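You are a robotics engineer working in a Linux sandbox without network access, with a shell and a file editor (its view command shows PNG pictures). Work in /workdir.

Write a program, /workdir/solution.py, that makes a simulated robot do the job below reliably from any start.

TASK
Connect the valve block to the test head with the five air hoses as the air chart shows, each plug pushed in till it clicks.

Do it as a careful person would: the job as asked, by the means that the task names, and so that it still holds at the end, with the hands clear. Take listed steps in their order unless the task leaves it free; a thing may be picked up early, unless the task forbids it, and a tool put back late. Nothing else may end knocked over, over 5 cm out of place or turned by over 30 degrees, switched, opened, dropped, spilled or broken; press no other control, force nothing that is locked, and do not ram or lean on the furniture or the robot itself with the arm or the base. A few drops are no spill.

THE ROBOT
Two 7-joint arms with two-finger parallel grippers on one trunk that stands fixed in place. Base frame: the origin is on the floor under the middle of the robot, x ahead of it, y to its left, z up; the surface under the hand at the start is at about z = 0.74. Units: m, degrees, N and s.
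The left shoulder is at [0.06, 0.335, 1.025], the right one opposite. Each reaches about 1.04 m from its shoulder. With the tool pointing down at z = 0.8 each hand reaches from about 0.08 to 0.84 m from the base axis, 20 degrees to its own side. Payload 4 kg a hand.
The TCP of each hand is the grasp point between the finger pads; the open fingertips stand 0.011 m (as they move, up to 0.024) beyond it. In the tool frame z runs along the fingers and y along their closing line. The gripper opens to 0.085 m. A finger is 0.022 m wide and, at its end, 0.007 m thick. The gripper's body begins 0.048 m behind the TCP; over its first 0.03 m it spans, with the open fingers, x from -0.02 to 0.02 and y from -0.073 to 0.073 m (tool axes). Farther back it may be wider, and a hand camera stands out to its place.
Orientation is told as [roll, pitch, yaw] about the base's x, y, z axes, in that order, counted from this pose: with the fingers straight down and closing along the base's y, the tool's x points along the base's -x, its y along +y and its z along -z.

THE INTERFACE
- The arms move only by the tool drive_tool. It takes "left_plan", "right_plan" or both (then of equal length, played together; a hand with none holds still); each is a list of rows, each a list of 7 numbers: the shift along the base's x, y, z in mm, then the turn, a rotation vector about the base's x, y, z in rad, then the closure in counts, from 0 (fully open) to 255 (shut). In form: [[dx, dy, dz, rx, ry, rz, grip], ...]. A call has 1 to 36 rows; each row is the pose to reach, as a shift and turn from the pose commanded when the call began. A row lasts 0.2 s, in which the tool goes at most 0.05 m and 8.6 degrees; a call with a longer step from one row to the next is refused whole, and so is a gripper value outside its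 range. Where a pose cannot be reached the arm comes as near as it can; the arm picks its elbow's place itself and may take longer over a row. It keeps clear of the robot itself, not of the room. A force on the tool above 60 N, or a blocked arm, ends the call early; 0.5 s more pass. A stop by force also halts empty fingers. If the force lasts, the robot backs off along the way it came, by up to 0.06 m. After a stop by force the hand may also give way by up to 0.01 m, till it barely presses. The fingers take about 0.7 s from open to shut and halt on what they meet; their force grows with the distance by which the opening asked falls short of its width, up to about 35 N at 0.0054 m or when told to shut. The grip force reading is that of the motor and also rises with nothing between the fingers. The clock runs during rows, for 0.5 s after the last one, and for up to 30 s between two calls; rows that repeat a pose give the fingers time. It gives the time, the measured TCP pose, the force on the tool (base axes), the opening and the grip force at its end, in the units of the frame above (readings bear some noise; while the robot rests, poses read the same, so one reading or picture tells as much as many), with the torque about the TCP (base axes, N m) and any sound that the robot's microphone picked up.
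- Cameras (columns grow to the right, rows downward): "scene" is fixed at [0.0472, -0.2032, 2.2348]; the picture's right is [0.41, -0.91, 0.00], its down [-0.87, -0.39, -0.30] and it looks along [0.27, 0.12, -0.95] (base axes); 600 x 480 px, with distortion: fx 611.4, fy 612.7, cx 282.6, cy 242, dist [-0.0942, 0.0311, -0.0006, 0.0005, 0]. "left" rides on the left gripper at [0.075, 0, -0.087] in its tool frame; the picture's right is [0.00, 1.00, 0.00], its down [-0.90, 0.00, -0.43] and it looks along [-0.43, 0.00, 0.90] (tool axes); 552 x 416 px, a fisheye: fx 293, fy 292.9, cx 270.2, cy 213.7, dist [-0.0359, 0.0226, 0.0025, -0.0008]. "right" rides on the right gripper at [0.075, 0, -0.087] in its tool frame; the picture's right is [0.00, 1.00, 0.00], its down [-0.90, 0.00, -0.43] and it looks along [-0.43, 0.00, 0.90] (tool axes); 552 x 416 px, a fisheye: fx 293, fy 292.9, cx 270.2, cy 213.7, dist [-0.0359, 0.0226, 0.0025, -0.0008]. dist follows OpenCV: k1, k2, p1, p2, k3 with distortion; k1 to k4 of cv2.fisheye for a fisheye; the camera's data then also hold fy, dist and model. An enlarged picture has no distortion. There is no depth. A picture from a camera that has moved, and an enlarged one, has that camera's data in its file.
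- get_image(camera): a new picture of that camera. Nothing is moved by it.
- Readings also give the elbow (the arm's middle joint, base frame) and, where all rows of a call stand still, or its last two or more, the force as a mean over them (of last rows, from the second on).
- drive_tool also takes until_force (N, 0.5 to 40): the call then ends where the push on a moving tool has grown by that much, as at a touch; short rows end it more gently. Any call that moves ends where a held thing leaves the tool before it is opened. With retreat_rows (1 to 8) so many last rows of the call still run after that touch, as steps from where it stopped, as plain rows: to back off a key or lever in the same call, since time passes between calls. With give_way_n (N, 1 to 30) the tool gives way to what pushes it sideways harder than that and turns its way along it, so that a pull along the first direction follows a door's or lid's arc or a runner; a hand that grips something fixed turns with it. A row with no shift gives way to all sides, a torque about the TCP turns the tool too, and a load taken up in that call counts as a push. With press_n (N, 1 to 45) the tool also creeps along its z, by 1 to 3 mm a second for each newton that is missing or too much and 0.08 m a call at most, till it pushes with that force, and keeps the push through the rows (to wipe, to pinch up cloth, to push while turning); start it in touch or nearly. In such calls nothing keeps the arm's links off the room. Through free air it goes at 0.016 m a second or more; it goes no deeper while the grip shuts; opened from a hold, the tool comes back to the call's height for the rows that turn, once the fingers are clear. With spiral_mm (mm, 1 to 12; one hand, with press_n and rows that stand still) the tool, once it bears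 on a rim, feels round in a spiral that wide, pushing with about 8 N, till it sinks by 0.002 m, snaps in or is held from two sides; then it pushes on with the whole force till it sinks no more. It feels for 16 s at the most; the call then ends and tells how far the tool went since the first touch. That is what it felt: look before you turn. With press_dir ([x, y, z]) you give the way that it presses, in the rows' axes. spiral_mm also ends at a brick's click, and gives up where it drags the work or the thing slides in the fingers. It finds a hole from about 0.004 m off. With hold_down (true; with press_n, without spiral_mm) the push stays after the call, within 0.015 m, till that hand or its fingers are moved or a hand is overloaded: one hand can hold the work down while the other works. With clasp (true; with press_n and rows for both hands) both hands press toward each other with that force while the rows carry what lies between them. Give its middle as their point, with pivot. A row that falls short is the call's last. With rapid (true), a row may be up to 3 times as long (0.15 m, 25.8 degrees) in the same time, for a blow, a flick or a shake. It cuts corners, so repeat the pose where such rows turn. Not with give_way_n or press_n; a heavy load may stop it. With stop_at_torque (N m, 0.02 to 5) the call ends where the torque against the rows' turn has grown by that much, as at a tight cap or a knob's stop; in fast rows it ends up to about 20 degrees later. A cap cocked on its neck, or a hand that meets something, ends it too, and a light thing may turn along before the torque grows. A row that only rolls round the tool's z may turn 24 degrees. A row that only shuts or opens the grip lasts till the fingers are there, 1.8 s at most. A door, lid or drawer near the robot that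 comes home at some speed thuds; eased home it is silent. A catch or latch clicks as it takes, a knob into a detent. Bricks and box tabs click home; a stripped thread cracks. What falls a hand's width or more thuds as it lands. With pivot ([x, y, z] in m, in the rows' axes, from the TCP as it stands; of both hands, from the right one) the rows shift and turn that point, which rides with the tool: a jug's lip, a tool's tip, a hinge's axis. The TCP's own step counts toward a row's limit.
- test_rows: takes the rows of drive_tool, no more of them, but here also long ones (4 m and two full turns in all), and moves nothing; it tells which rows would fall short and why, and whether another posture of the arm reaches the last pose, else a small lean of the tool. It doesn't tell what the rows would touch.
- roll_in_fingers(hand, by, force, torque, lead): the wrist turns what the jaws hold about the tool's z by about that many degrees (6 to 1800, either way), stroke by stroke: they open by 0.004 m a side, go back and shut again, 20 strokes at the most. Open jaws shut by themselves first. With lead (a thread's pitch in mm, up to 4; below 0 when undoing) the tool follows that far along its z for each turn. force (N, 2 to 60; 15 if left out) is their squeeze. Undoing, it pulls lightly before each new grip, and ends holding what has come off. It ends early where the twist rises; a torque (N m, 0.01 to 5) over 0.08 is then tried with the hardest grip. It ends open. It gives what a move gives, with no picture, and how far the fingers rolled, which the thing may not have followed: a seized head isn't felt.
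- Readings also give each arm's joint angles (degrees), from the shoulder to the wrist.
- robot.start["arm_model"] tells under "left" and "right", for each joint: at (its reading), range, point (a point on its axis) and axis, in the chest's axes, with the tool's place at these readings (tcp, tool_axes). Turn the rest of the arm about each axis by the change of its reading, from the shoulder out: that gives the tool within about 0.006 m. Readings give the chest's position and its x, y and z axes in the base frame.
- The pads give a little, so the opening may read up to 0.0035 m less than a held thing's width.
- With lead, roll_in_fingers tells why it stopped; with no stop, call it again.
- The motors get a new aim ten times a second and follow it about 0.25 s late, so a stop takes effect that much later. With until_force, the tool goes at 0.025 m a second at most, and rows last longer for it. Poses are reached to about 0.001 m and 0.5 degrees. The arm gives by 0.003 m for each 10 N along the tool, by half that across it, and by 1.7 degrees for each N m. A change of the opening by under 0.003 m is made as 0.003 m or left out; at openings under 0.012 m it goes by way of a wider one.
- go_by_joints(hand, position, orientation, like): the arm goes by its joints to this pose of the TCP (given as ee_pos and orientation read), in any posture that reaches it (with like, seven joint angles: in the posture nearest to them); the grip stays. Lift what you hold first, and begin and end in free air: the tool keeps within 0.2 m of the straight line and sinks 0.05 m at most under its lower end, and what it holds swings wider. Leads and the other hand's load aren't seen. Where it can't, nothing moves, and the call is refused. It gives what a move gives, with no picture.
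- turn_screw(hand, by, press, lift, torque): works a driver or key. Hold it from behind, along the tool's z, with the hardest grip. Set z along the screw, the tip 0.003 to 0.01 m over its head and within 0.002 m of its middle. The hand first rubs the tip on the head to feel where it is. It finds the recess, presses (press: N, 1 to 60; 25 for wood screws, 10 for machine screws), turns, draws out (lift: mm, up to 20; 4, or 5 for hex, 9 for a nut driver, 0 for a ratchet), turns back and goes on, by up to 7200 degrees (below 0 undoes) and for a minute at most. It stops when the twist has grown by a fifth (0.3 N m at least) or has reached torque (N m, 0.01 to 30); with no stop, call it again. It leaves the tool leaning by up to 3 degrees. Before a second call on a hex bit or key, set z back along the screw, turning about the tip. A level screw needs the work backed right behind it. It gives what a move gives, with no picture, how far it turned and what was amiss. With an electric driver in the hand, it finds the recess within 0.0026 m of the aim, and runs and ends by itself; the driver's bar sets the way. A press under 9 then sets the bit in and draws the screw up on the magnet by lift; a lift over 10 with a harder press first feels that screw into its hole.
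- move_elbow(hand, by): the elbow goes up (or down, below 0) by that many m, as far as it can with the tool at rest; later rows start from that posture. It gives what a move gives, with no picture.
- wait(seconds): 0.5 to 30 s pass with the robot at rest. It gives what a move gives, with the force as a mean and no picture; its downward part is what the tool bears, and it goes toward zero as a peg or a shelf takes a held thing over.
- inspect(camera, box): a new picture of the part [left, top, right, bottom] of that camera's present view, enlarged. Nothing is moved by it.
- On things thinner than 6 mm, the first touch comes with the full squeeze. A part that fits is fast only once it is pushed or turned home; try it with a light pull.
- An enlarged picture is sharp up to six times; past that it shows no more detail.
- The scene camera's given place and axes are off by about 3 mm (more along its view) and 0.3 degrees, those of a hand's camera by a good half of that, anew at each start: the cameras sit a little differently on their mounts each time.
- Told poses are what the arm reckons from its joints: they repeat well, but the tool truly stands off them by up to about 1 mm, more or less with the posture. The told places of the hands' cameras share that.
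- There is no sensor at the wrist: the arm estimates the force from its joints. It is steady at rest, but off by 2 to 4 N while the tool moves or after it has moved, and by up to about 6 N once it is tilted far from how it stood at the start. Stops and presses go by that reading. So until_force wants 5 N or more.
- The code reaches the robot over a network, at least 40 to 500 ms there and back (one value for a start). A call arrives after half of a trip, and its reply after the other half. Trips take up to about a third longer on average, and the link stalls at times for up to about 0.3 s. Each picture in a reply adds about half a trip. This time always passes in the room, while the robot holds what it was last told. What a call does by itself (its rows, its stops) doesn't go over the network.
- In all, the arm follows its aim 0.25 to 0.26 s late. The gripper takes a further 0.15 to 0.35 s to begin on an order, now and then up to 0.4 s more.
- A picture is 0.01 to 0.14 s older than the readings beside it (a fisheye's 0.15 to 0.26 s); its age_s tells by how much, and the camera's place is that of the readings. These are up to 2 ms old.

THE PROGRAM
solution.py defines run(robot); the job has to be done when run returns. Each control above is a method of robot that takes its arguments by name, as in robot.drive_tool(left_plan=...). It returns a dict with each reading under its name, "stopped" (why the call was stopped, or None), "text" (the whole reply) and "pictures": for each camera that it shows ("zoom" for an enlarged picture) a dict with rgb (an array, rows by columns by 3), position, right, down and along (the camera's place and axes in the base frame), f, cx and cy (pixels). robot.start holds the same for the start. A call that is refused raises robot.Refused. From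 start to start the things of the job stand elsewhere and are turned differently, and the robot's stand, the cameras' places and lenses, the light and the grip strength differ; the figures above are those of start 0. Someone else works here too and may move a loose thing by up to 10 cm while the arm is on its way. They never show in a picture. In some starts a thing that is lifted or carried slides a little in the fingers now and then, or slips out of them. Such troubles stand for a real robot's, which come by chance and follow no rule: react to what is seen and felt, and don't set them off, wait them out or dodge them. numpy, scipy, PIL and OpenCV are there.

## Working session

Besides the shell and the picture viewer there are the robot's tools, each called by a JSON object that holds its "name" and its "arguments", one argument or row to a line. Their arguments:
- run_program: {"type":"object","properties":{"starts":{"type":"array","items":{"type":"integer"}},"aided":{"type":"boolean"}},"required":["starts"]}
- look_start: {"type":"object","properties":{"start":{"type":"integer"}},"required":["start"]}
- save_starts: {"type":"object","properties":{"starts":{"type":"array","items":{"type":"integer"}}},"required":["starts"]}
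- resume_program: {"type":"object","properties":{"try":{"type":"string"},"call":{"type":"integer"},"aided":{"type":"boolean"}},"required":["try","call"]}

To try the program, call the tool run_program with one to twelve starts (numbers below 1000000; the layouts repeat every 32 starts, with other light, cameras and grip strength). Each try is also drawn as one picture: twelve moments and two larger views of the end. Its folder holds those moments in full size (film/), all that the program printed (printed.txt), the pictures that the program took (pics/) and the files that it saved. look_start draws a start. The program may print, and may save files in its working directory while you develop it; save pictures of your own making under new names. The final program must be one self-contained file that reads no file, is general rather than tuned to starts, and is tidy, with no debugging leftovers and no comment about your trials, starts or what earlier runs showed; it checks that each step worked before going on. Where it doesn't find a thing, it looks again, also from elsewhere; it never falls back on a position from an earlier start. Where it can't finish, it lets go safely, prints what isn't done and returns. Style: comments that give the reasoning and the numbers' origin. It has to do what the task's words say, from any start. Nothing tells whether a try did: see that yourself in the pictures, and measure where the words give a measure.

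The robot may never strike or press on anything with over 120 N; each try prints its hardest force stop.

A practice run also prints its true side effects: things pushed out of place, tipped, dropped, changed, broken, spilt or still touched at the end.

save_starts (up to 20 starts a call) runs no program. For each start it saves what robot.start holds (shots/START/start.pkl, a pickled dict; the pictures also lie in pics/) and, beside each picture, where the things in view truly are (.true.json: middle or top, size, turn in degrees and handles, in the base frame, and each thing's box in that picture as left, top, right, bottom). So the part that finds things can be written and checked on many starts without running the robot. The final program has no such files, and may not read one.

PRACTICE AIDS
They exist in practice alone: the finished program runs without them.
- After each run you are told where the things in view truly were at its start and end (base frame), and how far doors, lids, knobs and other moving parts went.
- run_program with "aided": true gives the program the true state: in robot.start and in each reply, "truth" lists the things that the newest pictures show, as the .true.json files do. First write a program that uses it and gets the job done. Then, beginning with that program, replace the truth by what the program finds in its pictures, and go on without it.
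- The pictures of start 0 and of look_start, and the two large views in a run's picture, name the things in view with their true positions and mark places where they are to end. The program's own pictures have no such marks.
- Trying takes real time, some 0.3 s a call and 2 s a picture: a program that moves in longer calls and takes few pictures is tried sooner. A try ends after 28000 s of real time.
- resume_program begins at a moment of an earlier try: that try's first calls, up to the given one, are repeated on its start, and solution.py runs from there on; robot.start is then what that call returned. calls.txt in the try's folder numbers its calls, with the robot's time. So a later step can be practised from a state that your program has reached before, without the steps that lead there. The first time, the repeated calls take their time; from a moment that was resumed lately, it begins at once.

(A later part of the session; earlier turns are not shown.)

View /workdir/view/m.png

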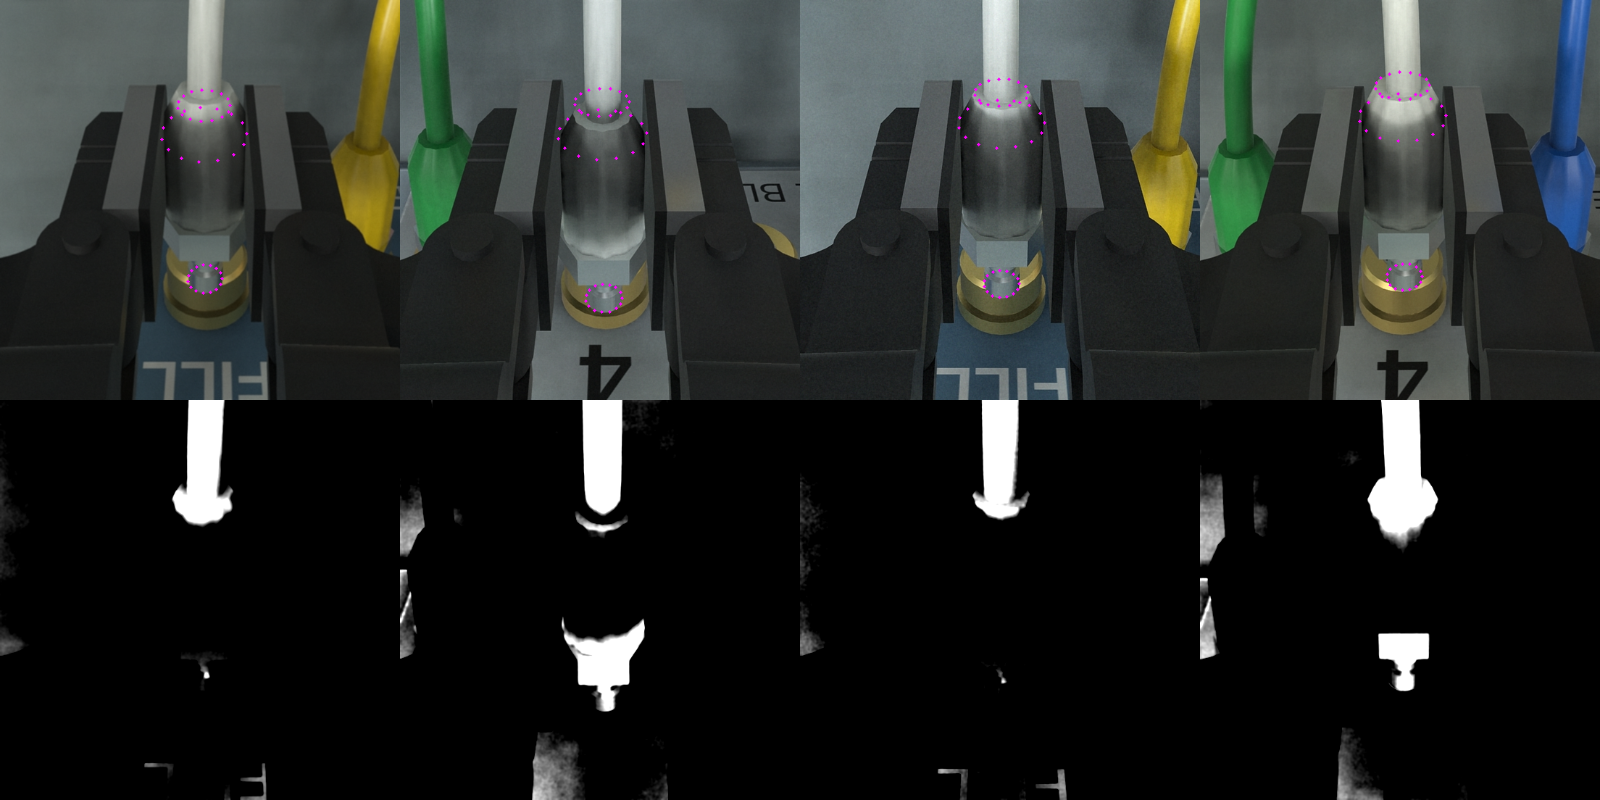

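```bash
cd /workdir && wc -l src/*.py && cat src/10_core.py src/35_plug.py
```

```text
   143 src/10_core.py
    81 src/20_ports.py
    99 src/25_chart.py
   235 src/30_map.py
   157 src/35_plug.py
   458 src/40_plan.py
   165 src/50_arms.py
   502 src/60_job.py
  1840 total
from collections import Counter, defaultdict, namedtuple
from itertools import permutations

import cv2
import numpy as np
from scipy import ndimage, optimize, sparse
from scipy.sparse import csgraph
from scipy.spatial.transform import Rotation

HANDS = ("left", "right")
SIDE = {"left": 1.0, "right": -1.0}
UP = np.array([0.0, 0.0, 1.0])

# ---- The robot (m), from its description unless said otherwise ----
BENCH_Z = 0.74                                  # first guess; the ports' height refines it
TOOL_DOWN = np.diag([-1.0, 1.0, -1.0])          # tool axes at orientation [0, 0, 0]
MOUNT = np.array([0.075, 0.0, -0.087])          # hand camera in the tool frame
FINGERTIP = 0.0237                              # beyond the TCP when nearly shut
OPEN, SHUT = 0, 255
SHOULDER = np.array([0.06, 0.335, 1.025])       # the left one
WRIST = 0.31                                    # behind the TCP
NEAREST = 0.242                                 # the folded elbow keeps the wrist 0.234 from the shoulder
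# The grey side strip of an open finger pad, measured in the hand cameras' pictures:
# its plane (tool x), the y of its middle, its width and the z of its rear end.
STRIP_X, STRIP_Y, STRIP_WIDTH, STRIP_REAR = 0.011, 0.04683, 0.0052, -0.026

# ---- The parts (m), measured in close pictures ----
PORT_PITCH = 0.036
PORT_HEIGHT = 0.052                             # bore above the bench
COUPLER_LENGTH, COUPLER_RADIUS = 0.018, 0.011
# Along a plug from its tip: steel nipple, steel hex, coloured sleeve, its taper.
NIPPLE_END, HEX_END, SLEEVE_END, PLUG_END = 0.0128, 0.020, 0.040, 0.0464
NIPPLE_RADIUS, SLEEVE_RADIUS, TAPER_RADIUS, HOSE_RADIUS = 0.0036, 0.0078, 0.0047, 0.003
CHAMFER = 0.0011                                # of the nipple's tip
HOSE_LENGTH = 0.527                             # between the plugs
# The pads (22 mm wide) grip the sleeve alone: on the hex's corners a plug swivels and jams.
GRIP_AT = 0.0335
# Hue of each hose (degrees) once the bench's own colour is divided out; white has none.
HUES = {"red": 0.0, "yellow": 44.0, "green": 123.0, "blue": 219.0}
COLOURS = (*HUES, "white")
# Boxes round each fixture: inward from, inward to, half width, height (from the middle port).
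VALVE_BLOCK = [(COUPLER_LENGTH, 0.074, 0.098, 0.108), (COUPLER_LENGTH - 0.004, 0.06, 0.116, 0.008)]
TEST_HEAD = [(COUPLER_LENGTH, 0.042, 0.098, 0.095), (COUPLER_LENGTH - 0.004, 0.05, 0.116, 0.008),
             (0.05, 0.235, 0.128, 0.02), (0.055, 0.235, 0.118, 0.1), (0.06, 0.235, 0.06, 0.225)]


def unit(v):
    return v / (np.linalg.norm(v, axis=-1, keepdims=True) + 1e-12)


def heading(yaw, pitch=0.0):
    """Unit vector at this yaw and this rise above the level (rad)."""
    return np.array([np.cos(yaw) * np.cos(pitch), np.sin(yaw) * np.cos(pitch), np.sin(pitch)])


def ramp(value, low, high):
    return np.clip((value - low) / (high - low), 0.0, 1.0)


def peak_at(values, places):
    """Place of the highest value, refined by a parabola through its neighbours."""
    i = int(np.argmax(values[1:-1])) + 1
    a, b, c = values[i - 1:i + 2]
    return places[i] + np.clip(0.5 * (a - c) / (a - 2 * b + c - 1e-12), -1, 1) * (places[1] - places[0])


def counts(opening):
    """Gripper value for an opening: 85 mm over 255 counts, linear within 0.3 mm."""
    return int(round(255 * (1 - opening / 0.085)))


# ======================================================================== cameras

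class View:
    """A hand camera's picture with its geometry and the pose of the tool that took it."""

    # Camera axes (right, down, along) in the tool frame: it leans by 25.48 degrees.
    LEAN = np.radians(25.48)
    IN_TOOL = np.array([[0, 1, 0], [-np.cos(LEAN), 0, -np.sin(LEAN)], [-np.sin(LEAN), 0, np.cos(LEAN)]])

    def __init__(self, picture, offset=np.zeros(3), mount=MOUNT, balance=np.ones(3)):
        self.rgb = np.asarray(picture["rgb"], np.float32)
        self.balance = balance                          # the grey bench's tint in this camera
        u, _, vt = np.linalg.svd(np.array([picture[k] for k in ("right", "down", "along")], float))
        self.axes = u @ vt
        self.tool_axes = self.axes.T @ self.IN_TOOL
        self.tcp = np.asarray(picture["position"], float) - self.tool_axes @ MOUNT - offset
        self.position = self.tcp + self.tool_axes @ mount
        self.focal = np.array([picture["f"], picture.get("fy", picture["f"])])
        self.centre = np.array([picture["cx"], picture["cy"]])
        self.fisheye = np.asarray(picture["dist"]) if picture.get("model") == "fisheye" else None

    def _bend(self, angle):
        return np.polyval(np.r_[self.fisheye[::-1], 1.0], angle * angle)

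    def project(self, points):
        c = (np.asarray(points) - self.position) @ self.axes.T
        if self.fisheye is None:
            return c[..., :2] / np.maximum(c[..., 2:], 1e-6) * self.focal + self.centre
        radius = np.hypot(c[..., 0], c[..., 1]) + 1e-12
        angle = np.arctan2(radius, c[..., 2])
        return c[..., :2] * (angle * self._bend(angle) / radius)[..., None] * self.focal + self.centre

    def rays(self, pixels):
        """Unit rays (base frame) through pixels of an enlarged picture."""
        flat = (np.asarray(pixels, float) - self.centre) / self.focal
        return unit(np.concatenate([flat, np.ones_like(flat[..., :1])], -1)) @ self.axes

    def sample(self, points, image=None):
        """The picture (or an image derived from it) at a 2-d array of points; 0 outside."""
        pixels = self.project(points).astype(np.float32)
        return cv2.remap(self.rgb if image is None else image, pixels[..., 0], pixels[..., 1], cv2.INTER_LINEAR)

    def from_tool(self, points):
        return np.asarray(points) @ self.tool_axes.T + self.tcp

    def to_tool(self, points):
        return (np.asarray(points) - self.tcp) @ self.tool_axes


def measure_mount(view):
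    """The camera's true place in the tool frame, from a picture of the open fingers.

    The picture is laid on the plane of the pads' grey side strips. A camera that sits
    nearer to that plane than told shows them further apart; the other two errors shift them.
    """
    ys, zs = np.arange(0.036, 0.058, 0.0001), np.arange(-0.036, -0.004, 0.0001)
    width = int(round(STRIP_WIDTH / 0.0001))
    middles, rears = [], []
    for side in (-1, 1):
        z, y = np.meshgrid(zs, side * ys, indexing="ij")
        grey = view.sample(view.from_tool(np.stack([np.full_like(y, STRIP_X), y, z], -1))).mean(2)
        slope = ndimage.gaussian_filter1d(grey[zs > -0.019].mean(0), 3, order=1)
        rise, fall = slope[:-width], -slope[width:]
        middle = peak_at(np.minimum(rise, fall) + 0.5 * (rise + fall), ys) + STRIP_WIDTH / 2
        along = ndimage.gaussian_filter1d(grey[:, abs(ys - middle) < 0.0017].mean(1), 4, order=1)
        middles.append(side * middle)
        rears.append(peak_at(along[zs < -0.018], zs))
    scale = (middles[1] - middles[0]) / (2 * STRIP_Y)
    mount = np.array([STRIP_X + (MOUNT[0] - STRIP_X) / scale, -np.mean(middles) / scale,
                      STRIP_REAR - (np.mean(rears) - MOUNT[2]) / scale])
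    plausible = abs(rears[0] - rears[1]) < 0.002 and np.linalg.norm(mount - MOUNT) < 0.009
    return mount if plausible else None


# ======================================================================== a plug from close by

def paint(view, colour):
    """How strongly each pixel has this colour. It mixes linearly, so its edges lie true."""
    rgb = cv2.GaussianBlur(view.rgb, (0, 0), 1.5) / view.balance
    hue, chroma = hue_and_chroma(rgb, 0.0001)
    strength = chroma * rgb.max(-1)
    if colour == "white":
        # The root lifts the white sleeve's dim sides above their shadow.
        return (10 * np.sqrt(np.maximum(rgb.min(-1) - strength, 0.75 * np.median(rgb)))).astype(np.float32)
    return (strength * ramp(hue_gap(hue, colour), 45, 20)).astype(np.float32)


def plug_points(pose, shape):
    """Points given as (from the tip, leftward, up) on a plug with pose (x, y, z, yaw, pitch)."""
    yaw, pitch = pose[3:]
    axes = np.array([-heading(yaw, pitch), heading(yaw + np.pi / 2), heading(yaw, pitch + np.pi / 2)])
    return pose[:3] + (shape - [GRIP_AT, 0, 0]) @ axes


def sleeve_outline(view, pose, colour):
    """Points of the sleeve (plug frame) on its outline in this picture, and the outward normals."""
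    turn = np.linspace(0, 2 * np.pi, 40, endpoint=False)
    shape = np.vstack([np.column_stack([np.full(40, s), r * np.cos(turn), r * np.sin(turn)]) for s, r in
                       ((HEX_END, 0.007), (HEX_END + 0.001, SLEEVE_RADIUS), (SLEEVE_END, SLEEVE_RADIUS),
                        (PLUG_END, TAPER_RADIUS))])
    pixels = view.project(plug_points(pose, shape))
    ring = cv2.convexHull(pixels.astype(np.float32), returnPoints=False).ravel()
    ring = np.r_[ring, ring[0]]
    run = arc_lengths(pixels[ring])
    at = (np.arange(100) + 0.5) / 100 * run[-1]
    points = np.column_stack([np.interp(at, run, shape[ring, k]) for k in range(3)])
    normals = unit(np.diff(pixels[ring], axis=0))[np.searchsorted(run, at) - 1] @ [[0, -1], [1, 0]]
    normals *= np.sign(np.sum(normals * (view.project(plug_points(pose, points)) - pixels.mean(0))))
    # The colour goes on where the hose leaves the sleeve, and white goes on in the steel hex.
    keep = (points[:, 0] < SLEEVE_END + 0.001) | (abs(points[:, 1]) > HOSE_RADIUS + 0.0003)
    if colour == "white":
        keep &= points[:, 0] > HEX_END + 0.002
    return points[keep], normals[keep]


def fit_plug(views, colour, guess, spread, search):
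    """Fits the sleeve's outline to enlarged pictures; the score is the share that lies on edges.

    spread tells how far (x, y, z, yaw, pitch) may be off the guess; search lists rough offsets to try.
    """
    images = [paint(view, colour) for view in views]
    start = np.r_[guess.point, guess.yaw, guess.pitch]
    scales = [view.focal[0] / np.linalg.norm(guess.point - view.position) for view in views]

    def across(k, pose, outline, steps):
        pixels = views[k].project(plug_points(pose, outline[0]))
        lines = (pixels[:, None] + scales[k] * steps[:, None] * outline[1][:, None]).astype(np.float32)
        return pixels, cv2.remap(images[k], lines[..., 0], lines[..., 1], cv2.INTER_LINEAR, None, cv2.BORDER_REPLICATE)

    outline = sleeve_outline(views[-1], start, colour)
    steps = np.array([-0.003, -0.0015, 0.0015, 0.003])
    pose = max((start + offset for offset in search),
               key=lambda p: (across(-1, p, outline, steps)[1] @ [1, 1, -1, -1]).sum())
    for reach in (0.003, 0.002, 0.001, 0.001):
        steps, edges, total = np.arange(-reach, reach, 0.0001), [], 0
        for k, view in enumerate(views):
            outline = sleeve_outline(view, pose, colour)
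            pixels, profiles = across(k, pose, outline, steps)
            fall = -ndimage.gaussian_filter1d(profiles, 2, order=1, mode="nearest")
            # A true edge loses a good part of the sleeve's colour within half a millimetre.
            contrast = np.median(across(k, pose, outline, np.array([-0.003, 0.003]))[1] @ [1, -1])
            found = fall.max(1) > max(0.02 * contrast, 0.4)
            # The sleeve's facets make edges too: take the outermost of the strong ones.
            strong = (fall > 0.5 * fall.max(1, keepdims=True)) & (fall == ndimage.maximum_filter1d(fall, 5))
            last = np.where(strong, steps, -1).max(1, keepdims=True)
            offsets = np.array([peak_at(line, steps) for line in (fall * (steps > last - 0.00025))[found]]).reshape(-1, 1)
            edges.append((outline[0][found], outline[1][found], pixels[found] + scales[k] * offsets * outline[1][found]))
            total += len(found)

        def misses(p):
            return np.concatenate([np.sum((view.project(plug_points(p, points)) - pixels) * normals, 1) / scale
                                   for view, scale, (points, normals, pixels) in zip(views, scales, edges)])

        # Edge errors of 0.15 mm are usual, but neighbouring points share theirs; stray edges count less.
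        pose = optimize.least_squares(lambda p: np.r_[np.arcsinh(misses(p) / 0.0003), (p - start) / spread], pose,
                                      x_scale=spread).x
    return Plug(pose[:3], *pose[3:], score=np.sum(abs(misses(pose)) < 0.0004) / total)


def grid(*ranges):
    return np.stack(np.meshgrid(*ranges, indexing="ij"), -1).reshape(-1, len(ranges))


def fit_lying_plug(views, colour, guess):
    """A plug on the bench, or on a hose there, up to 12 mm and 15 degrees off the guess."""
    shifts = np.arange(-0.012, 0.0121, 0.002)
    return fit_plug(views, colour, guess, np.array([0.01, 0.01, 0.0003, 0.3, 0.01]),
                    grid(shifts, shifts, [0.0], np.radians([-15, -7.5, 0, 7.5, 15]), [0.0]))


def fit_seated_plug(view, colour, guess):
    """A plug in a port: it may stand out by up to its nipple's length, and has 2 degrees of play."""
    search = np.outer(np.arange(-NIPPLE_END, 0.002, 0.001), [*guess.axis, 0.0, 0.0])
    return fit_plug([view], colour, guess, np.array([0.01, 0.001, 0.0002, 0.04, 0.01]), search)


def fit_held_plug(view, colour, guess):
    """A plug between the pads, seen from behind with its nipple in front of a coupler.

    The sleeve's width tells its distance, and then its length from rear rim to tip tells its tilt,
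    to about a degree. The score is the contrast of the faintest of these three edges.
    """
    def ring(from_tip, radius, degrees):
        """Points on both sides of the plug at these angles from its top, and the outward directions."""
        from_tip, radius, turn = (np.tile(v, 2) for v in np.broadcast_arrays(from_tip, radius, np.radians(degrees)))
        outward = np.column_stack([0 * turn, np.sin(turn) * np.repeat([1, -1], len(turn) // 2), np.cos(turn)])
        return radius[:, None] * outward + np.outer(from_tip - GRIP_AT, [1, 0, 0]), outward

    rgb = cv2.GaussianBlur(view.rgb, (0, 0), 1.2) / view.balance
    taper = np.array([0, 0, 0, 0, 1, 2, 3]) / 6
    # Each image falls outward: the colour against the bench, the sleeve's dark flanks against the
    # pads, the steel against the brass. The twelve-sided sleeve looks 0.2 mm slimmer than a round one.
    edges = [(colour_maps(rgb, np.median(rgb[:len(rgb) // 6], (0, 1)))[colour] / 2,
              *ring(PLUG_END - taper * (PLUG_END - SLEEVE_END), TAPER_RADIUS + taper * (SLEEVE_RADIUS - TAPER_RADIUS),
                    [135, 127, 120, 110, 110, 110, 110])),
             (-np.log(rgb.mean(-1) + 10), *ring(np.linspace(0.027, 0.039, 7), SLEEVE_RADIUS - 0.0002, 90)),
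             (-brassiness(rgb), *ring(CHAMFER, NIPPLE_RADIUS, np.linspace(5, 75, 7)))]
    # A pose is counted in these steps: along the plug, aside, away from the camera, yaw and pitch.
    steps = np.zeros((5, 5))
    steps[:3, :3] = 0.0005 * heading(guess.yaw), 0.0005 * heading(guess.yaw + np.pi / 2), 0.002 * unit(guess.point - view.position)
    steps[3:, 3:] = np.diag(np.radians([0.5, 1.5]))

    def poses(offsets):
        return np.r_[guess.point, guess.yaw, guess.pitch] + offsets @ steps

    def contrasts(offsets, reach):
        places, (yaw, pitch) = poses(offsets)[:, None, :3], poses(offsets)[:, 3:].T
        axes = np.transpose([-heading(yaw, pitch), heading(yaw + np.pi / 2, 0 * yaw), heading(yaw, pitch + np.pi / 2)], (2, 0, 1))
        sides = [[view.sample(places + (points + side * outward) @ axes, image.astype(np.float32)) for side in (-reach, reach)]
                 for image, points, outward in edges]
        return np.array([np.tanh((inner - outer) / 0.6).mean(1) for inner, outer in sides])

    def best_of(offsets, reach):
        fits = np.concatenate([contrasts(part, reach).sum(0) for part in np.array_split(offsets, 8)])
        return offsets[(fits - 0.003 * np.sum((offsets / [8, 1, 2, 3, 8]) ** 2, 1)).argmax()]

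    best = best_of(grid(np.arange(-20, 21), [-1, 0, 1], np.arange(-6, 5), [0], np.arange(-12, 25)), 0.0006)
    for size in (0.5, 0.5, 0.25, 0.25, 0.125):
        best = best_of(best + size * grid(*[np.arange(-2, 3)] * 5), 0.0003)
    pose = poses(best)
    return Plug(pose[:3], *pose[3:], score=contrasts(best[None], 0.0003).min())


def held_colour(view):
    """The colour of the hose that comes out from between the pads on the camera's side."""
    rgb = cv2.GaussianBlur(view.rgb, (0, 0), 1.2) / view.balance
    maps = colour_maps(rgb, np.median(rgb[:len(rgb) // 6], (0, 1)))
    line = view.from_tool(grid(np.linspace(0.0, 0.016, 17), [0.0], [FINGERTIP - HOSE_RADIUS - 0.002]))
    return max(COLOURS, key=lambda colour: view.sample(line[None], maps[colour]).mean())
```

```bash
cd /workdir && cat src/60_job.py
```

```text
# ======================================================================== the job

class Job:
    # A posture from which each wrist has its full outward turn, with the elbows up and out.
    POSTURE = {"left": [5, 20, -32, 80, 10, 82, 143], "right": [-35, 26, -68, 85, 24, 85, 147]}
    TRAVEL = 0.15               # TCP above the bench: the fingertips clear the valves by 18 mm
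    CARRY = 0.11                # with a plug: they clear the seated ones by 26 mm
    MOST_PITCH = np.radians(11)     # leaning further over a port, the gripper would touch the fixture
    MAX_ROUNDS = 60

    def __init__(self, robot):
        self.arms = Arms(robot)
        self.rows, self.middle, self.chart = None, None, None
        self.floor = {hand: BENCH_Z for hand in HANDS}  # as each arm reckons it
        self.seated = set()                             # (hand, port) of the plugs that have clicked
        self.checked = False                            # whether all ten were then seen to be home
        self.carried = {}                               # hand: the poses it went through with a plug
        self.attempts, self.pressed = Counter(), Counter()
        self.tried = defaultdict(list)                  # colour: where its hose was gripped to be moved
        self.shifts = 0                                 # since the last hose was connected
        self.reached_for = set()                        # hoses that were tried in vain as they lie among loops

    # ---- finding the fixtures and reading the chart ----

    def unwind(self):
        """Brings an arm that has wound itself up back into the known posture, well above the work."""
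        arms = self.arms
        wound = [hand for hand in HANDS
                 if np.abs(np.subtract(arms.reading[hand + "_joint angles"], self.POSTURE[hand])).max() > 70]
        homes = {hand: Pose([0.42, SIDE[hand] * 0.24 - 0.06, 1.14]) for hand in HANDS}
        for hand in wound:
            note("unwind", hand, arms.reading[hand + "_joint angles"])
            try:
                arms.move({side: [home] for side, home in homes.items()})
            except Setback:
                # A wound arm may run into a joint's end on the way; it need only be clear of the work.
                if arms.pose(hand).position[2] < BENCH_Z + 0.28:
                    raise
            arms.call("go_by_joints", hand=hand, position=homes[hand].position.tolist(),
                      orientation=[0, 0, 0], like=self.POSTURE[hand])
        return bool(wound)

    def calibrate(self):
        """Measures where each hand's camera truly sits, and its colour cast."""
        arms = self.arms
        for hand in HANDS:
            view = arms.view(hand, arms.robot.start["pictures"][hand])
            mount = measure_mount(view)
            if mount is None:
                mount = measure_mount(arms.look(hand))
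            arms.mount[hand] = MOUNT if mount is None else mount
            tint = np.median(view.rgb[60:200, 150:400], (0, 1))     # mostly bench, above the fingers
            arms.balance[hand] = tint / tint.mean()

    def find_fixtures(self):
        """Rough places of the two rows of ports; each hand serves the one on its side."""
        found = []
        for x, spread, pitch in ((0.44, 0.17, -15), (0.5, 0.25, -20), (0.36, 0.12, -25), (0.56, 0.33, -10)):
            self.arms.move({hand: [Pose([x, SIDE[hand] * spread - 0.06, 1.1], 0, np.radians(pitch))] for hand in HANDS})
            found += [f for hand in HANDS for f in find_rows(self.arms.look(hand)) if f[0] > 0.15]
            rows = [row for _, row in sorted(found, key=lambda f: -f[0])]
            others = [row for row in rows if abs(row.middle[1] - rows[0].middle[1]) > 5 * PORT_PITCH]
            if others:
                return dict(zip(HANDS, sorted([rows[0], others[0]], key=lambda row: -row.middle[1])))
        raise Setback("the valve block and the test head were not both found")

    def measure_ports(self, rough):
        """Each hand measures its row from close by, so that its arm's own errors cancel.

        Returns the lettering at the ports. The tool leans back to keep the fingers out of the way.
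        """
        arms = self.arms
        views, rows = {hand: [] for hand in HANDS}, {}
        for back, aside, up, pitch in ((0.05, 0, 0.098, -35), (0.03, 0, 0.083, -10), (0.07, 0.02, 0.09, -30),
                                       (0.04, -0.02, 0.1, -20)):
            arms.move({hand: [Pose(row.middle - back * row.inward + aside * row.leftward + up * UP, row.yaw,
                                   np.radians(pitch))] for hand, row in rough.items()})
            for hand, row in rough.items():
                if rows.get(hand) is None:
                    views[hand].append(arms.look_at(hand, row.middle + 0.009 * row.inward + 0.012 * UP, (140, 60)))
                    rows[hand] = fit_row(row, views[hand])
            if None not in rows.values():
                break
        else:
            raise Setback("the ports could not be measured")
        for hand, row in rows.items():
            face = views[hand][0].sample((row.ports[:4] + row.ports[1:])[None] / 2 + COUPLER_LENGTH * row.inward)
            row.boxes = TEST_HEAD if np.median(face[..., 2] / face[..., 0]) > 1.35 else VALVE_BLOCK    # the head is blue
        self.rows = rows
        self.middle = np.mean([row.middle for row in rows.values()], 0)
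        self.floor = {hand: row.middle[2] - PORT_HEIGHT for hand, row in rows.items()}
        return {hand: port_labels(rows[hand], views[hand][0]) for hand in HANDS}

    def find_chart(self, labels):
        """Looks for the chart behind the fixtures, from several places if need be."""
        arms = self.arms
        self.go_to_survey()
        for hand, aside, up in (("left", 0.26, 0.36), ("left", 0.16, 0.42), ("left", 0.38, 0.36),
                                ("right", -0.2, 0.38), ("left", 0.26, 0.46), ("right", -0.36, 0.38)):
            place = [self.middle[0] - 0.07, self.middle[1] + aside, self.floor[hand] + up]
            arms.move({hand: [Pose(place, 0, np.radians(-40))]})
            bars = find_bars(arms.look(hand))
            if bars is not None:
                low, high = np.vstack(bars).min(0), np.vstack(bars).max(0)
                # The labels stand out by half a bar's length on each side.
                self.chart = read_chart(arms.enlarge(hand, (low + high) / 2, 1.1 * (high - low).max()), labels)
                if self.chart:
                    return
        raise Setback("the air chart could not be read")

    # ---- surveying ----

    def height(self, hand, above):
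        return self.floor[hand] + above

    def rise(self, hands=HANDS):
        """Takes these hands straight up to where they can travel."""
        poses = {hand: self.arms.pose(hand) for hand in hands}
        low = {hand: [pose.at_height(self.height(hand, self.TRAVEL))] for hand, pose in poses.items()
               if pose.position[2] < self.height(hand, self.TRAVEL - 0.005)}
        if low:
            self.arms.move(low)

    def go_to_survey(self, shift=(0.0, 0.0)):
        """From here the two cameras see the bench from its front edge to the ports."""
        self.rise()
        self.arms.grip = {hand: OPEN for hand in HANDS}
        paths = {hand: [Pose([self.middle[0] - 0.15 + shift[0], self.middle[1] + SIDE[hand] * (0.23 + shift[1]),
                              self.height(hand, 0.3)])] for hand in HANDS}
        self.arms.move(paths)
        if self.unwind():
            self.arms.move(paths)

    def survey(self):
        """The present Layout; where a plug doesn't show, more pictures are taken from elsewhere."""
        views = []
        for shift in ((0.0, 0.0), (0.07, -0.12), (-0.05, 0.14)):
            self.go_to_survey(shift)
            views += [self.arms.look(hand) for hand in HANDS]
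            bench = BenchMap(views, self.rows, self.middle[2] - PORT_HEIGHT, self.seated, self.connected())
            layout = Layout(bench, self.rows, self.chart, self.seated)
            if not layout.unseen and all(None not in plugs.values() for plugs in layout.plugs.values()):
                break
        return layout

    # ---- gripping ----

    def grip_pose(self, hand, point, yaw, opening):
        """The pose that grips what lies at this point, with the fingertips just off the bench."""
        foot = point * [1, 1, 0] + self.height(hand, 0.0) * UP
        lean = least_lean(hand, foot, yaw) or 0.0
        # A hose is so thin that the fingertips must all but touch the bench.
        gap = max(0.0015 if opening == GRIP_OPENING else 0.0002, (opening / 2 + FINGER_THICKNESS) * abs(lean))
        axis = Pose(foot + SLEEVE_RADIUS * UP, self.arms.wrist_yaw(hand, yaw), 0.0, lean)
        return axis.backed(FINGERTIP + gap - SLEEVE_RADIUS)

    def approach(self, poses):
        """Takes the working hands to these poses from above, and an idle one out of their way."""
        paths = {}
        for hand in HANDS:
            idle = Pose([self.middle[0] - 0.17, self.middle[1] + SIDE[hand] * 0.45, self.height(hand, 0.3)])
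            goal = poses.get(hand, idle)
            paths[hand] = [goal.at_height(max(goal.position[2], self.height(hand, self.TRAVEL + 0.05))), goal]
        self.arms.move(paths)

    def look_at_plugs(self, colour, plugs):
        """Measures each plug from where the hand will come, so that its height doesn't matter.

        Returns the plugs, and the ways in for those that have connected hoses above them.
        """
        poses = {}
        for hand, plug in plugs.items():
            pose = self.grip_pose(hand, plug.point, plug.yaw, GRIP_OPENING).backed(0.125).moved(MOUNT[0] * plug.axis)
            while fixture_gap(self.rows, self.seated, placed(GRIPPER, pose.position - FINGERTIP * UP, plug.yaw)).min() < 0.012:
                pose = pose.backed(0.02)
            poses[hand] = pose
        self.approach(poses)
        found, ways = {}, {}
        for hand, plug in plugs.items():
            guess = Plug([*plug.point[:2], self.height(hand, SLEEVE_RADIUS)], plug.yaw)
            view = self.arms.look_at(hand, guess.at(0.027), 60)
            found[hand] = fit_lying_plug([view], colour, guess)
            way = way_in(view, found[hand], self.connected(), self.rows, self.seated)
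            note("lying", colour, hand, 1000 * (found[hand].point - guess.point), found[hand].score, None if way is None else 1000 * way)
            if way is not None:
                ways[hand] = way
            if found[hand].score < (0.3 if hand in ways else 0.6):
                raise Setback(f"the {colour} plug no longer lies where it was seen")
        return found, ways

    def take(self, colour, poses, opening, ways=None):
        """Lowers the hands into these poses and shuts them. Returns the poses they grip in."""
        arms, on_plug, ways = self.arms, opening == GRIP_OPENING, ways or {}
        arms.grip.update({hand: SHUT if hand in ways else counts(opening) for hand in poses})
        paths, in_a_heap = {}, []
        for hand, pose in poses.items():
            entry = pose.moved(ways.get(hand, 0.0))
            above = entry.backed(self.height(hand, self.TRAVEL) - pose.position[2])
            paths[hand] = [above.at_height(max(arms.pose(hand).position[2], above.position[2])), above,
                           entry.backed(0.06 if hand in ways else 0.025)]
        arms.move(paths, step=0.025)
        for hand, pose in poses.items():
            if hand in ways:
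                # Just above the plug the fingers are below the hanging hoses, and push those aside.
                arms.move({hand: [pose.moved(ways[hand]).backed(0.017), pose.backed(0.017)]}, step=0.005, until_force=10)
                arms.set_grip({hand: counts(opening)})
            try:
                arms.move({hand: [pose]}, step=0.005, until_force=10)
            except Setback:
                # Fingers that stand on one or two other hoses still reach what lies on top of those.
                short = arms.pose(hand).position[2] - pose.position[2]
                if short > 0.015:
                    raise
                if short > 0.002:
                    in_a_heap.append(hand)
                    arms.move({hand: [arms.pose(hand).moved(0.001 * UP)]})
        arms.set_grip({hand: SHUT for hand in poses})
        low, high = (0.0135, 0.0172) if on_plug else (0.0015, 0.008)
        for hand in poses:
            if not low < arms.width(hand) < high:
                raise Setback(f"the {hand} fingers shut on {1000 * arms.width(hand):.1f} mm")
        for hand in in_a_heap:
            if not on_plug and held_colour(arms.look_at(hand, arms.pose(hand).position - 0.015 * UP, 75)) != colour:
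                raise Setback(f"the {hand} fingers shut on another hose than the {colour} one")
        return {hand: arms.pose(hand) for hand in poses}

    def let_go(self, hands):
        """Opens just enough to clear a sleeve and not the neighbours, and rises."""
        self.arms.set_grip({hand: counts(GRIP_OPENING) for hand in hands})
        for hand in hands:
            self.carried.pop(hand, None)
        self.rise(hands)

    def carry(self, paths):
        """Moves what is held, gently enough to stop before a caught hose unlatches a plug (11 N)."""
        try:
            self.arms.move(paths, step=0.02, until_force=8)
        except Setback:
            for hand, path in paths.items():
                now = self.arms.pose(hand).position
                self.carried[hand] += path[:int(np.argmin([np.linalg.norm(p.position - now) for p in path]))]
            raise
        for hand, path in paths.items():
            self.carried[hand] += path

    def free_hands(self):
        """After a setback: lays down what is held, back along the way it came, and rises."""
        held = {hand: path[::-1] for hand, path in self.carried.items() if self.arms.width(hand) > 0.0015}
        try:
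            if len(held) < 2:
                self.let_go([hand for hand in HANDS if hand not in held])
            if held:
                legs = max(len(path) for path in held.values())
                self.arms.move({hand: path[:1] * (legs - len(path)) + path for hand, path in held.items()},
                               step=0.02, until_force=12)
        finally:
            if held:
                self.let_go(list(held))

    # ---- moving a plug aside, and connecting a hose ----

    def shift(self, shift):
        """Moves a hose a little, lifted over its neighbours, so that the plugs can be gripped cleanly."""
        grip, hand = shift.grip, shift.grip.hand
        self.shifts += 1
        self.reached_for.discard(shift.colour)
        self.tried[shift.colour].append(flat(grip.point))
        pose = self.grip_pose(hand, grip.point, grip.yaw, grip.opening)
        self.approach({hand: pose.backed(0.125)})
        start = self.take(shift.colour, {hand: pose}, grip.opening)[hand]
        goal = Pose(start.position + shift.move, *(start.angles + [shift.turn, 0, 0]))
        # It is laid down from a hose's thickness up, in case another one lies there.
        self.carried[hand] = [start.moved(0.004 * UP)]
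        self.carry({hand: [start.moved(shift.lift * UP), goal.moved(shift.lift * UP)]})
        del self.carried[hand]
        self.arms.move({hand: [goal.moved(0.005 * UP)]}, until_force=8)
        self.let_go([hand])

    def connect(self, colour, plugs):
        """Picks up the hose's loose plugs, one in each hand, and plugs them in."""
        plugs, ways = self.look_at_plugs(colour, plugs)
        starts = self.take(colour, {hand: self.grip_pose(hand, plug.point, plug.yaw, GRIP_OPENING)
                                    for hand, plug in plugs.items()}, GRIP_OPENING, ways)
        self.reached_for.discard(colour)
        ports = {hand: self.port(colour, hand) for hand in HANDS}
        paths, holds = {}, {}
        for hand, start in starts.items():
            row = self.rows[hand]
            holds[hand] = Plug([0, 0, max(self.height(hand, SLEEVE_RADIUS) - start.position[2], -0.019)], 0.0)
            ready = Pose(ports[hand] - 0.075 * row.inward, row.yaw).at_height(self.height(hand, self.CARRY))
            if hand == "right":                         # it waits its turn clear of the left hand
                ready.position[1] = min(ready.position[1], ports["left"][1] - 0.185)
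            # Lift with slack and draw the hose out from under seated plugs while it is still low.
            # Then turn the plug ahead of bringing it in, so that the hose bows out in one clean loop.
            lifted = start.moved(0.03 * UP - 0.01 * heading(start.angles[0]))
            drawn = Pose(lifted.toward(ready, 0.1).position, *lifted.toward(ready, 0.2).angles)
            bent = Pose(lifted.toward(ready, 0.3).position, *lifted.toward(ready, 0.55).angles)
            bent = bent.at_height(ready.position[2])
            for pose in (drawn, bent):
                pose.position[0] = min(pose.position[0], ready.position[0] - 0.02)
            self.carried[hand] = [start.moved(0.004 * UP)]
            paths[hand] = [lifted, drawn, bent, ready]
        self.carry(paths)
        for hand in starts:
            self.insert(colour, hand, holds[hand])
            self.let_go([hand])
            for path in self.carried.values():
                # Should the second plug have to be laid down again, it is now on a tether.
                for pose in path:
                    pose.position[1] = np.clip(pose.position[1], *(ports[hand][1] + np.array([-0.42, 0.42])))
                self.arms.move({hand: [self.arms.pose(hand).moved([-0.02, 0.08 * SIDE[hand], 0.03])]})

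    def port(self, colour, hand):
        return self.rows[hand].ports[self.chart[colour][hand]]

    def insert(self, colour, hand, hold):
        """Pushes the held plug home. 'hold' is its place from the TCP with the tool upright at yaw 0."""
        arms, row, port = self.arms, self.rows[hand], self.port(colour, hand)

        def stand_off(above):
            # The push will tip the tool forward by 1.7 degrees; the hose's weight tips the plug back.
            tip = Pose(port - 0.015 * row.inward + above * UP, row.yaw, min(hold.pitch - np.radians(0.7), self.MOST_PITCH))
            return tip.moved(-tip.rotation.apply(hold.at(0.0)))

        # A plug latches at about 20 N and begins to slide in the fingers at about 30.
        for force in (25, 28, 30):
            for _ in range(2):
                # From here the camera sees the steel nipple against the brass coupler.
                pose = stand_off(0.024)
                arms.move({hand: [pose.at_height(max(arms.pose(hand).position[2], pose.position[2])), pose]}, step=0.025)
                hold = self.measure_hold(colour, hand, hold)
                if hold.score > 0.15:                   # usually 0.3 to 0.5
                    break
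            # Rocking makes up for 8 degrees; 9 mm further back the fingers would meet the coupler first.
            askew = hold.pitch > self.MOST_PITCH + np.radians(8) or hold.point[0] < -0.008
            # A plug that doesn't show clearly most likely hangs far askew; every third attempt goes by feel.
            if askew or (hold.score <= 0.15 and self.attempts[colour] % 3):
                raise Setback(f"the {colour} plug has shifted too far in the {hand} hand")
            arms.move({hand: [stand_off(0.0)]}, step=0.015)
            if self.push_home(colour, hand, hold, force):
                return
            arms.move({hand: [arms.pose(hand).moved(-0.025 * row.inward)]}, step=0.01)
        raise Setback(f"the {colour} plug didn't click in")

    def push_home(self, colour, hand, hold, force):
        """Feels for the bore and pushes until the latch clicks; tells whether it did."""
        arms, row, port = self.arms, self.rows[hand], self.port(colour, hand)
        clicks = arms.clicks

        def tip():
            pose = arms.pose(hand)
            return pose.position + pose.rotation.apply(hold.at(0.0))

        def press(turn, shares, **options):
            rows = [[0, 0, 0, *np.radians(share * turn).tolist(), SHUT] for share in shares]
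            arms.call("drive_tool", **{hand + "_plan": rows}, press_n=force, press_dir=row.inward.tolist(),
                      pivot=(tip() - 0.004 * row.inward - arms.pose(hand).position).tolist(), **options)
            note("press", colour, hand, 1000 * row.local(tip() - port + row.middle), np.degrees(arms.pose(hand).angles), arms.clicks - clicks, str(arms.reading["stopped"])[-60:-50], true_hold(colour, arms.pose(hand)))

        press(np.zeros(3), [0, 0, 0], spiral_mm=6)
        # A nipple that is cocked by over 2 degrees jams half way in; rocking it under the push frees it.
        for pitch, yaw in ((-3, 0), (-3, 0), (6, 0), (3, 0), (-4, 3), (0, -6)):
            if arms.clicks > clicks or not 0.003 < (tip() - port) @ row.inward < 0.018 or arms.width(hand) < 0.012:
                break
            press(pitch * row.leftward + yaw * UP, [0, 0, 0, 1 / 3, 2 / 3, 1, 1, 1])
        arms.relax(hand)
        if arms.clicks > clicks:
            self.seated.add((hand, self.chart[colour][hand]))
            self.carried.pop(hand, None)
        return arms.clicks > clicks

    def measure_hold(self, colour, hand, hold):
        """How the plug now lies in the fingers: its hose tilts it, and it may have slid."""
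        pose = self.arms.pose(hand)
        if self.arms.width(hand) < 0.012:
            raise Setback(f"the {colour} plug slipped out of the {hand} hand")
        guess = Plug(pose.position + pose.rotation.apply(hold.point), pose.angles[0], hold.pitch - pose.angles[1])
        plug = fit_held_plug(self.arms.look_at(hand, guess.at(0.025), 75), colour, guess)
        note("hold", colour, hand, 1000 * pose.rotation.inv().apply(plug.at(0.023) - pose.position), np.degrees(plug.pitch + pose.angles[1]), plug.score, true_hold(colour, pose))
        # The pads keep it centred and straight from side to side. Its tilt counts only if the tip was seen.
        return Plug(pose.rotation.inv().apply(plug.point - pose.position) * [1, 0, 1], 0.0,
                    plug.pitch + pose.angles[1] if plug.score > 0.15 else hold.pitch, plug.score)

    # ---- checking ----

    def check_seats(self):
        """Looks at all ten plugs, since a tug on a hose can unlatch one without a sound.

        One that stands out is pushed home again; one that has gone counts as loose.
        """
        arms = self.arms
        unsure, found = [(colour, hand) for colour in COLOURS for hand in HANDS], {}
        for back, aside in ((0.01, 0.0), (0.03, 0.04), (0.03, -0.04)):
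            arms.grip = {hand: OPEN for hand in HANDS}
            self.approach({hand: Pose(row.middle - back * row.inward + aside * row.leftward, row.yaw)
                           .at_height(self.height(hand, self.TRAVEL)) for hand, row in self.rows.items()})
            for colour, hand in list(unsure):
                row = self.rows[hand]
                home = Plug(self.port(colour, hand) - (GRIP_AT - NIPPLE_END) * row.inward, row.yaw)
                plug = fit_seated_plug(arms.look_at(hand, home.at(0.03), 50), colour, home)
                note("seat", colour, hand, 1000 * (plug.point - home.point), plug.score)
                if plug.score > 0.5:
                    unsure.remove((colour, hand))
                    found[colour, hand] = plug, (plug.point - home.point) @ row.inward
            if not unsure:
                break
        # The plugs of a row share most of their error; one by one they scatter by 0.5 mm.
        proud = []
        for (colour, hand), (plug, depth) in found.items():
            usual = np.median([other for (_, side), (_, other) in found.items() if side == hand])
            if depth < max(usual - 0.0014, -0.002) - 0.0005 * self.pressed[colour, hand]:
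                proud.append((colour, hand, plug))
        self.seated -= {(hand, self.chart[colour][hand]) for colour, hand in unsure}
        self.checked = not unsure and not proud
        for colour, hand, plug in proud:
            self.pressed[colour, hand] += 1
            hold = Plug([0, 0, -0.0175], 0.0)
            pose = Pose(plug.point - hold.point, self.rows[hand].yaw)
            self.approach({hand: pose.at_height(self.height(hand, self.TRAVEL))})
            self.take(colour, {hand: pose}, GRIP_OPENING)
            self.push_home(colour, hand, hold, 28)
            self.let_go([hand])

    # ---- the whole ----

    def missing(self):
        return [(colour, hand) for colour, ports in self.chart.items() for hand in HANDS
                if (hand, ports[hand]) not in self.seated]

    def connected(self):
        return [colour for colour in COLOURS if colour not in dict(self.missing())]

    def work_round(self):
        """Surveys the bench, then connects a hose or first moves one out of harm's way."""
        layout = self.survey()
        if not layout.hoses:
            raise Setback(f"no {layout.unseen[0]} hose is to be seen")
        # A plug that has got among the loops goes first, before more of them are laid over it.
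        caught = [colour for colour in layout.loose if colour not in self.reached_for
                  and layout.can_take(colour, among_loops=True) and not layout.can_take(colour)]
        if caught:
            colour, shift = caught[0], None
            self.reached_for.add(colour)
        else:
            colour = layout.next_hose(self.attempts)
            # While no hose can be taken the moves grow bolder; while one can, each must promise more.
            shift = layout.best_shift(self.tried, 1.0 if colour else 0.8 ** self.shifts)
        note("round", colour, caught, layout.troubles(layout.costs).min(), shift, layout=layout, shift=shift)
        if shift and (colour is None or shift.gain > 0.2 + 0.06 * self.shifts):
            self.shift(shift)
        elif colour:
            self.attempts[colour] += 1
            self.connect(colour, layout.plugs[colour])
            self.shifts = 0
        else:
            self.reached_for.clear()
            raise Setback("none of the loose hoses can be gripped")

    def do(self):
        """Works in rounds; each begins with free hands and a fresh look."""
        tidy = True
        for _ in range(self.MAX_ROUNDS):
            try:
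                if not tidy:
                    self.free_hands()
                    tidy = True
                if not self.chart:
                    self.rise()
                    self.unwind()
                    self.calibrate()
                    self.find_chart(self.measure_ports(self.find_fixtures()))
                elif self.missing():
                    self.work_round()
                elif not self.checked:
                    self.check_seats()
                else:
                    break
            except Setback as trouble:
                print("Trying again:", trouble)
                tidy = False
        try:
            if not tidy:
                self.free_hands()
            if self.rows:
                self.go_to_survey()
        except Setback as trouble:
            print("The hands could not be drawn clear:", trouble)


def run(robot):
    job = Job(robot)
    job.do()
    if job.checked:
        print("All five hoses are connected as the chart shows.")
    elif not job.chart:
        print("Not done: the ports and the chart could not be made out; no hose is connected.")
    elif job.missing():
        print("Not done:", ", ".join(f"the {colour} hose's {hand} plug" for colour, hand in job.missing()))
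    else:
        print("Not done: all plugs clicked, but not all were then seen to be home.")
```

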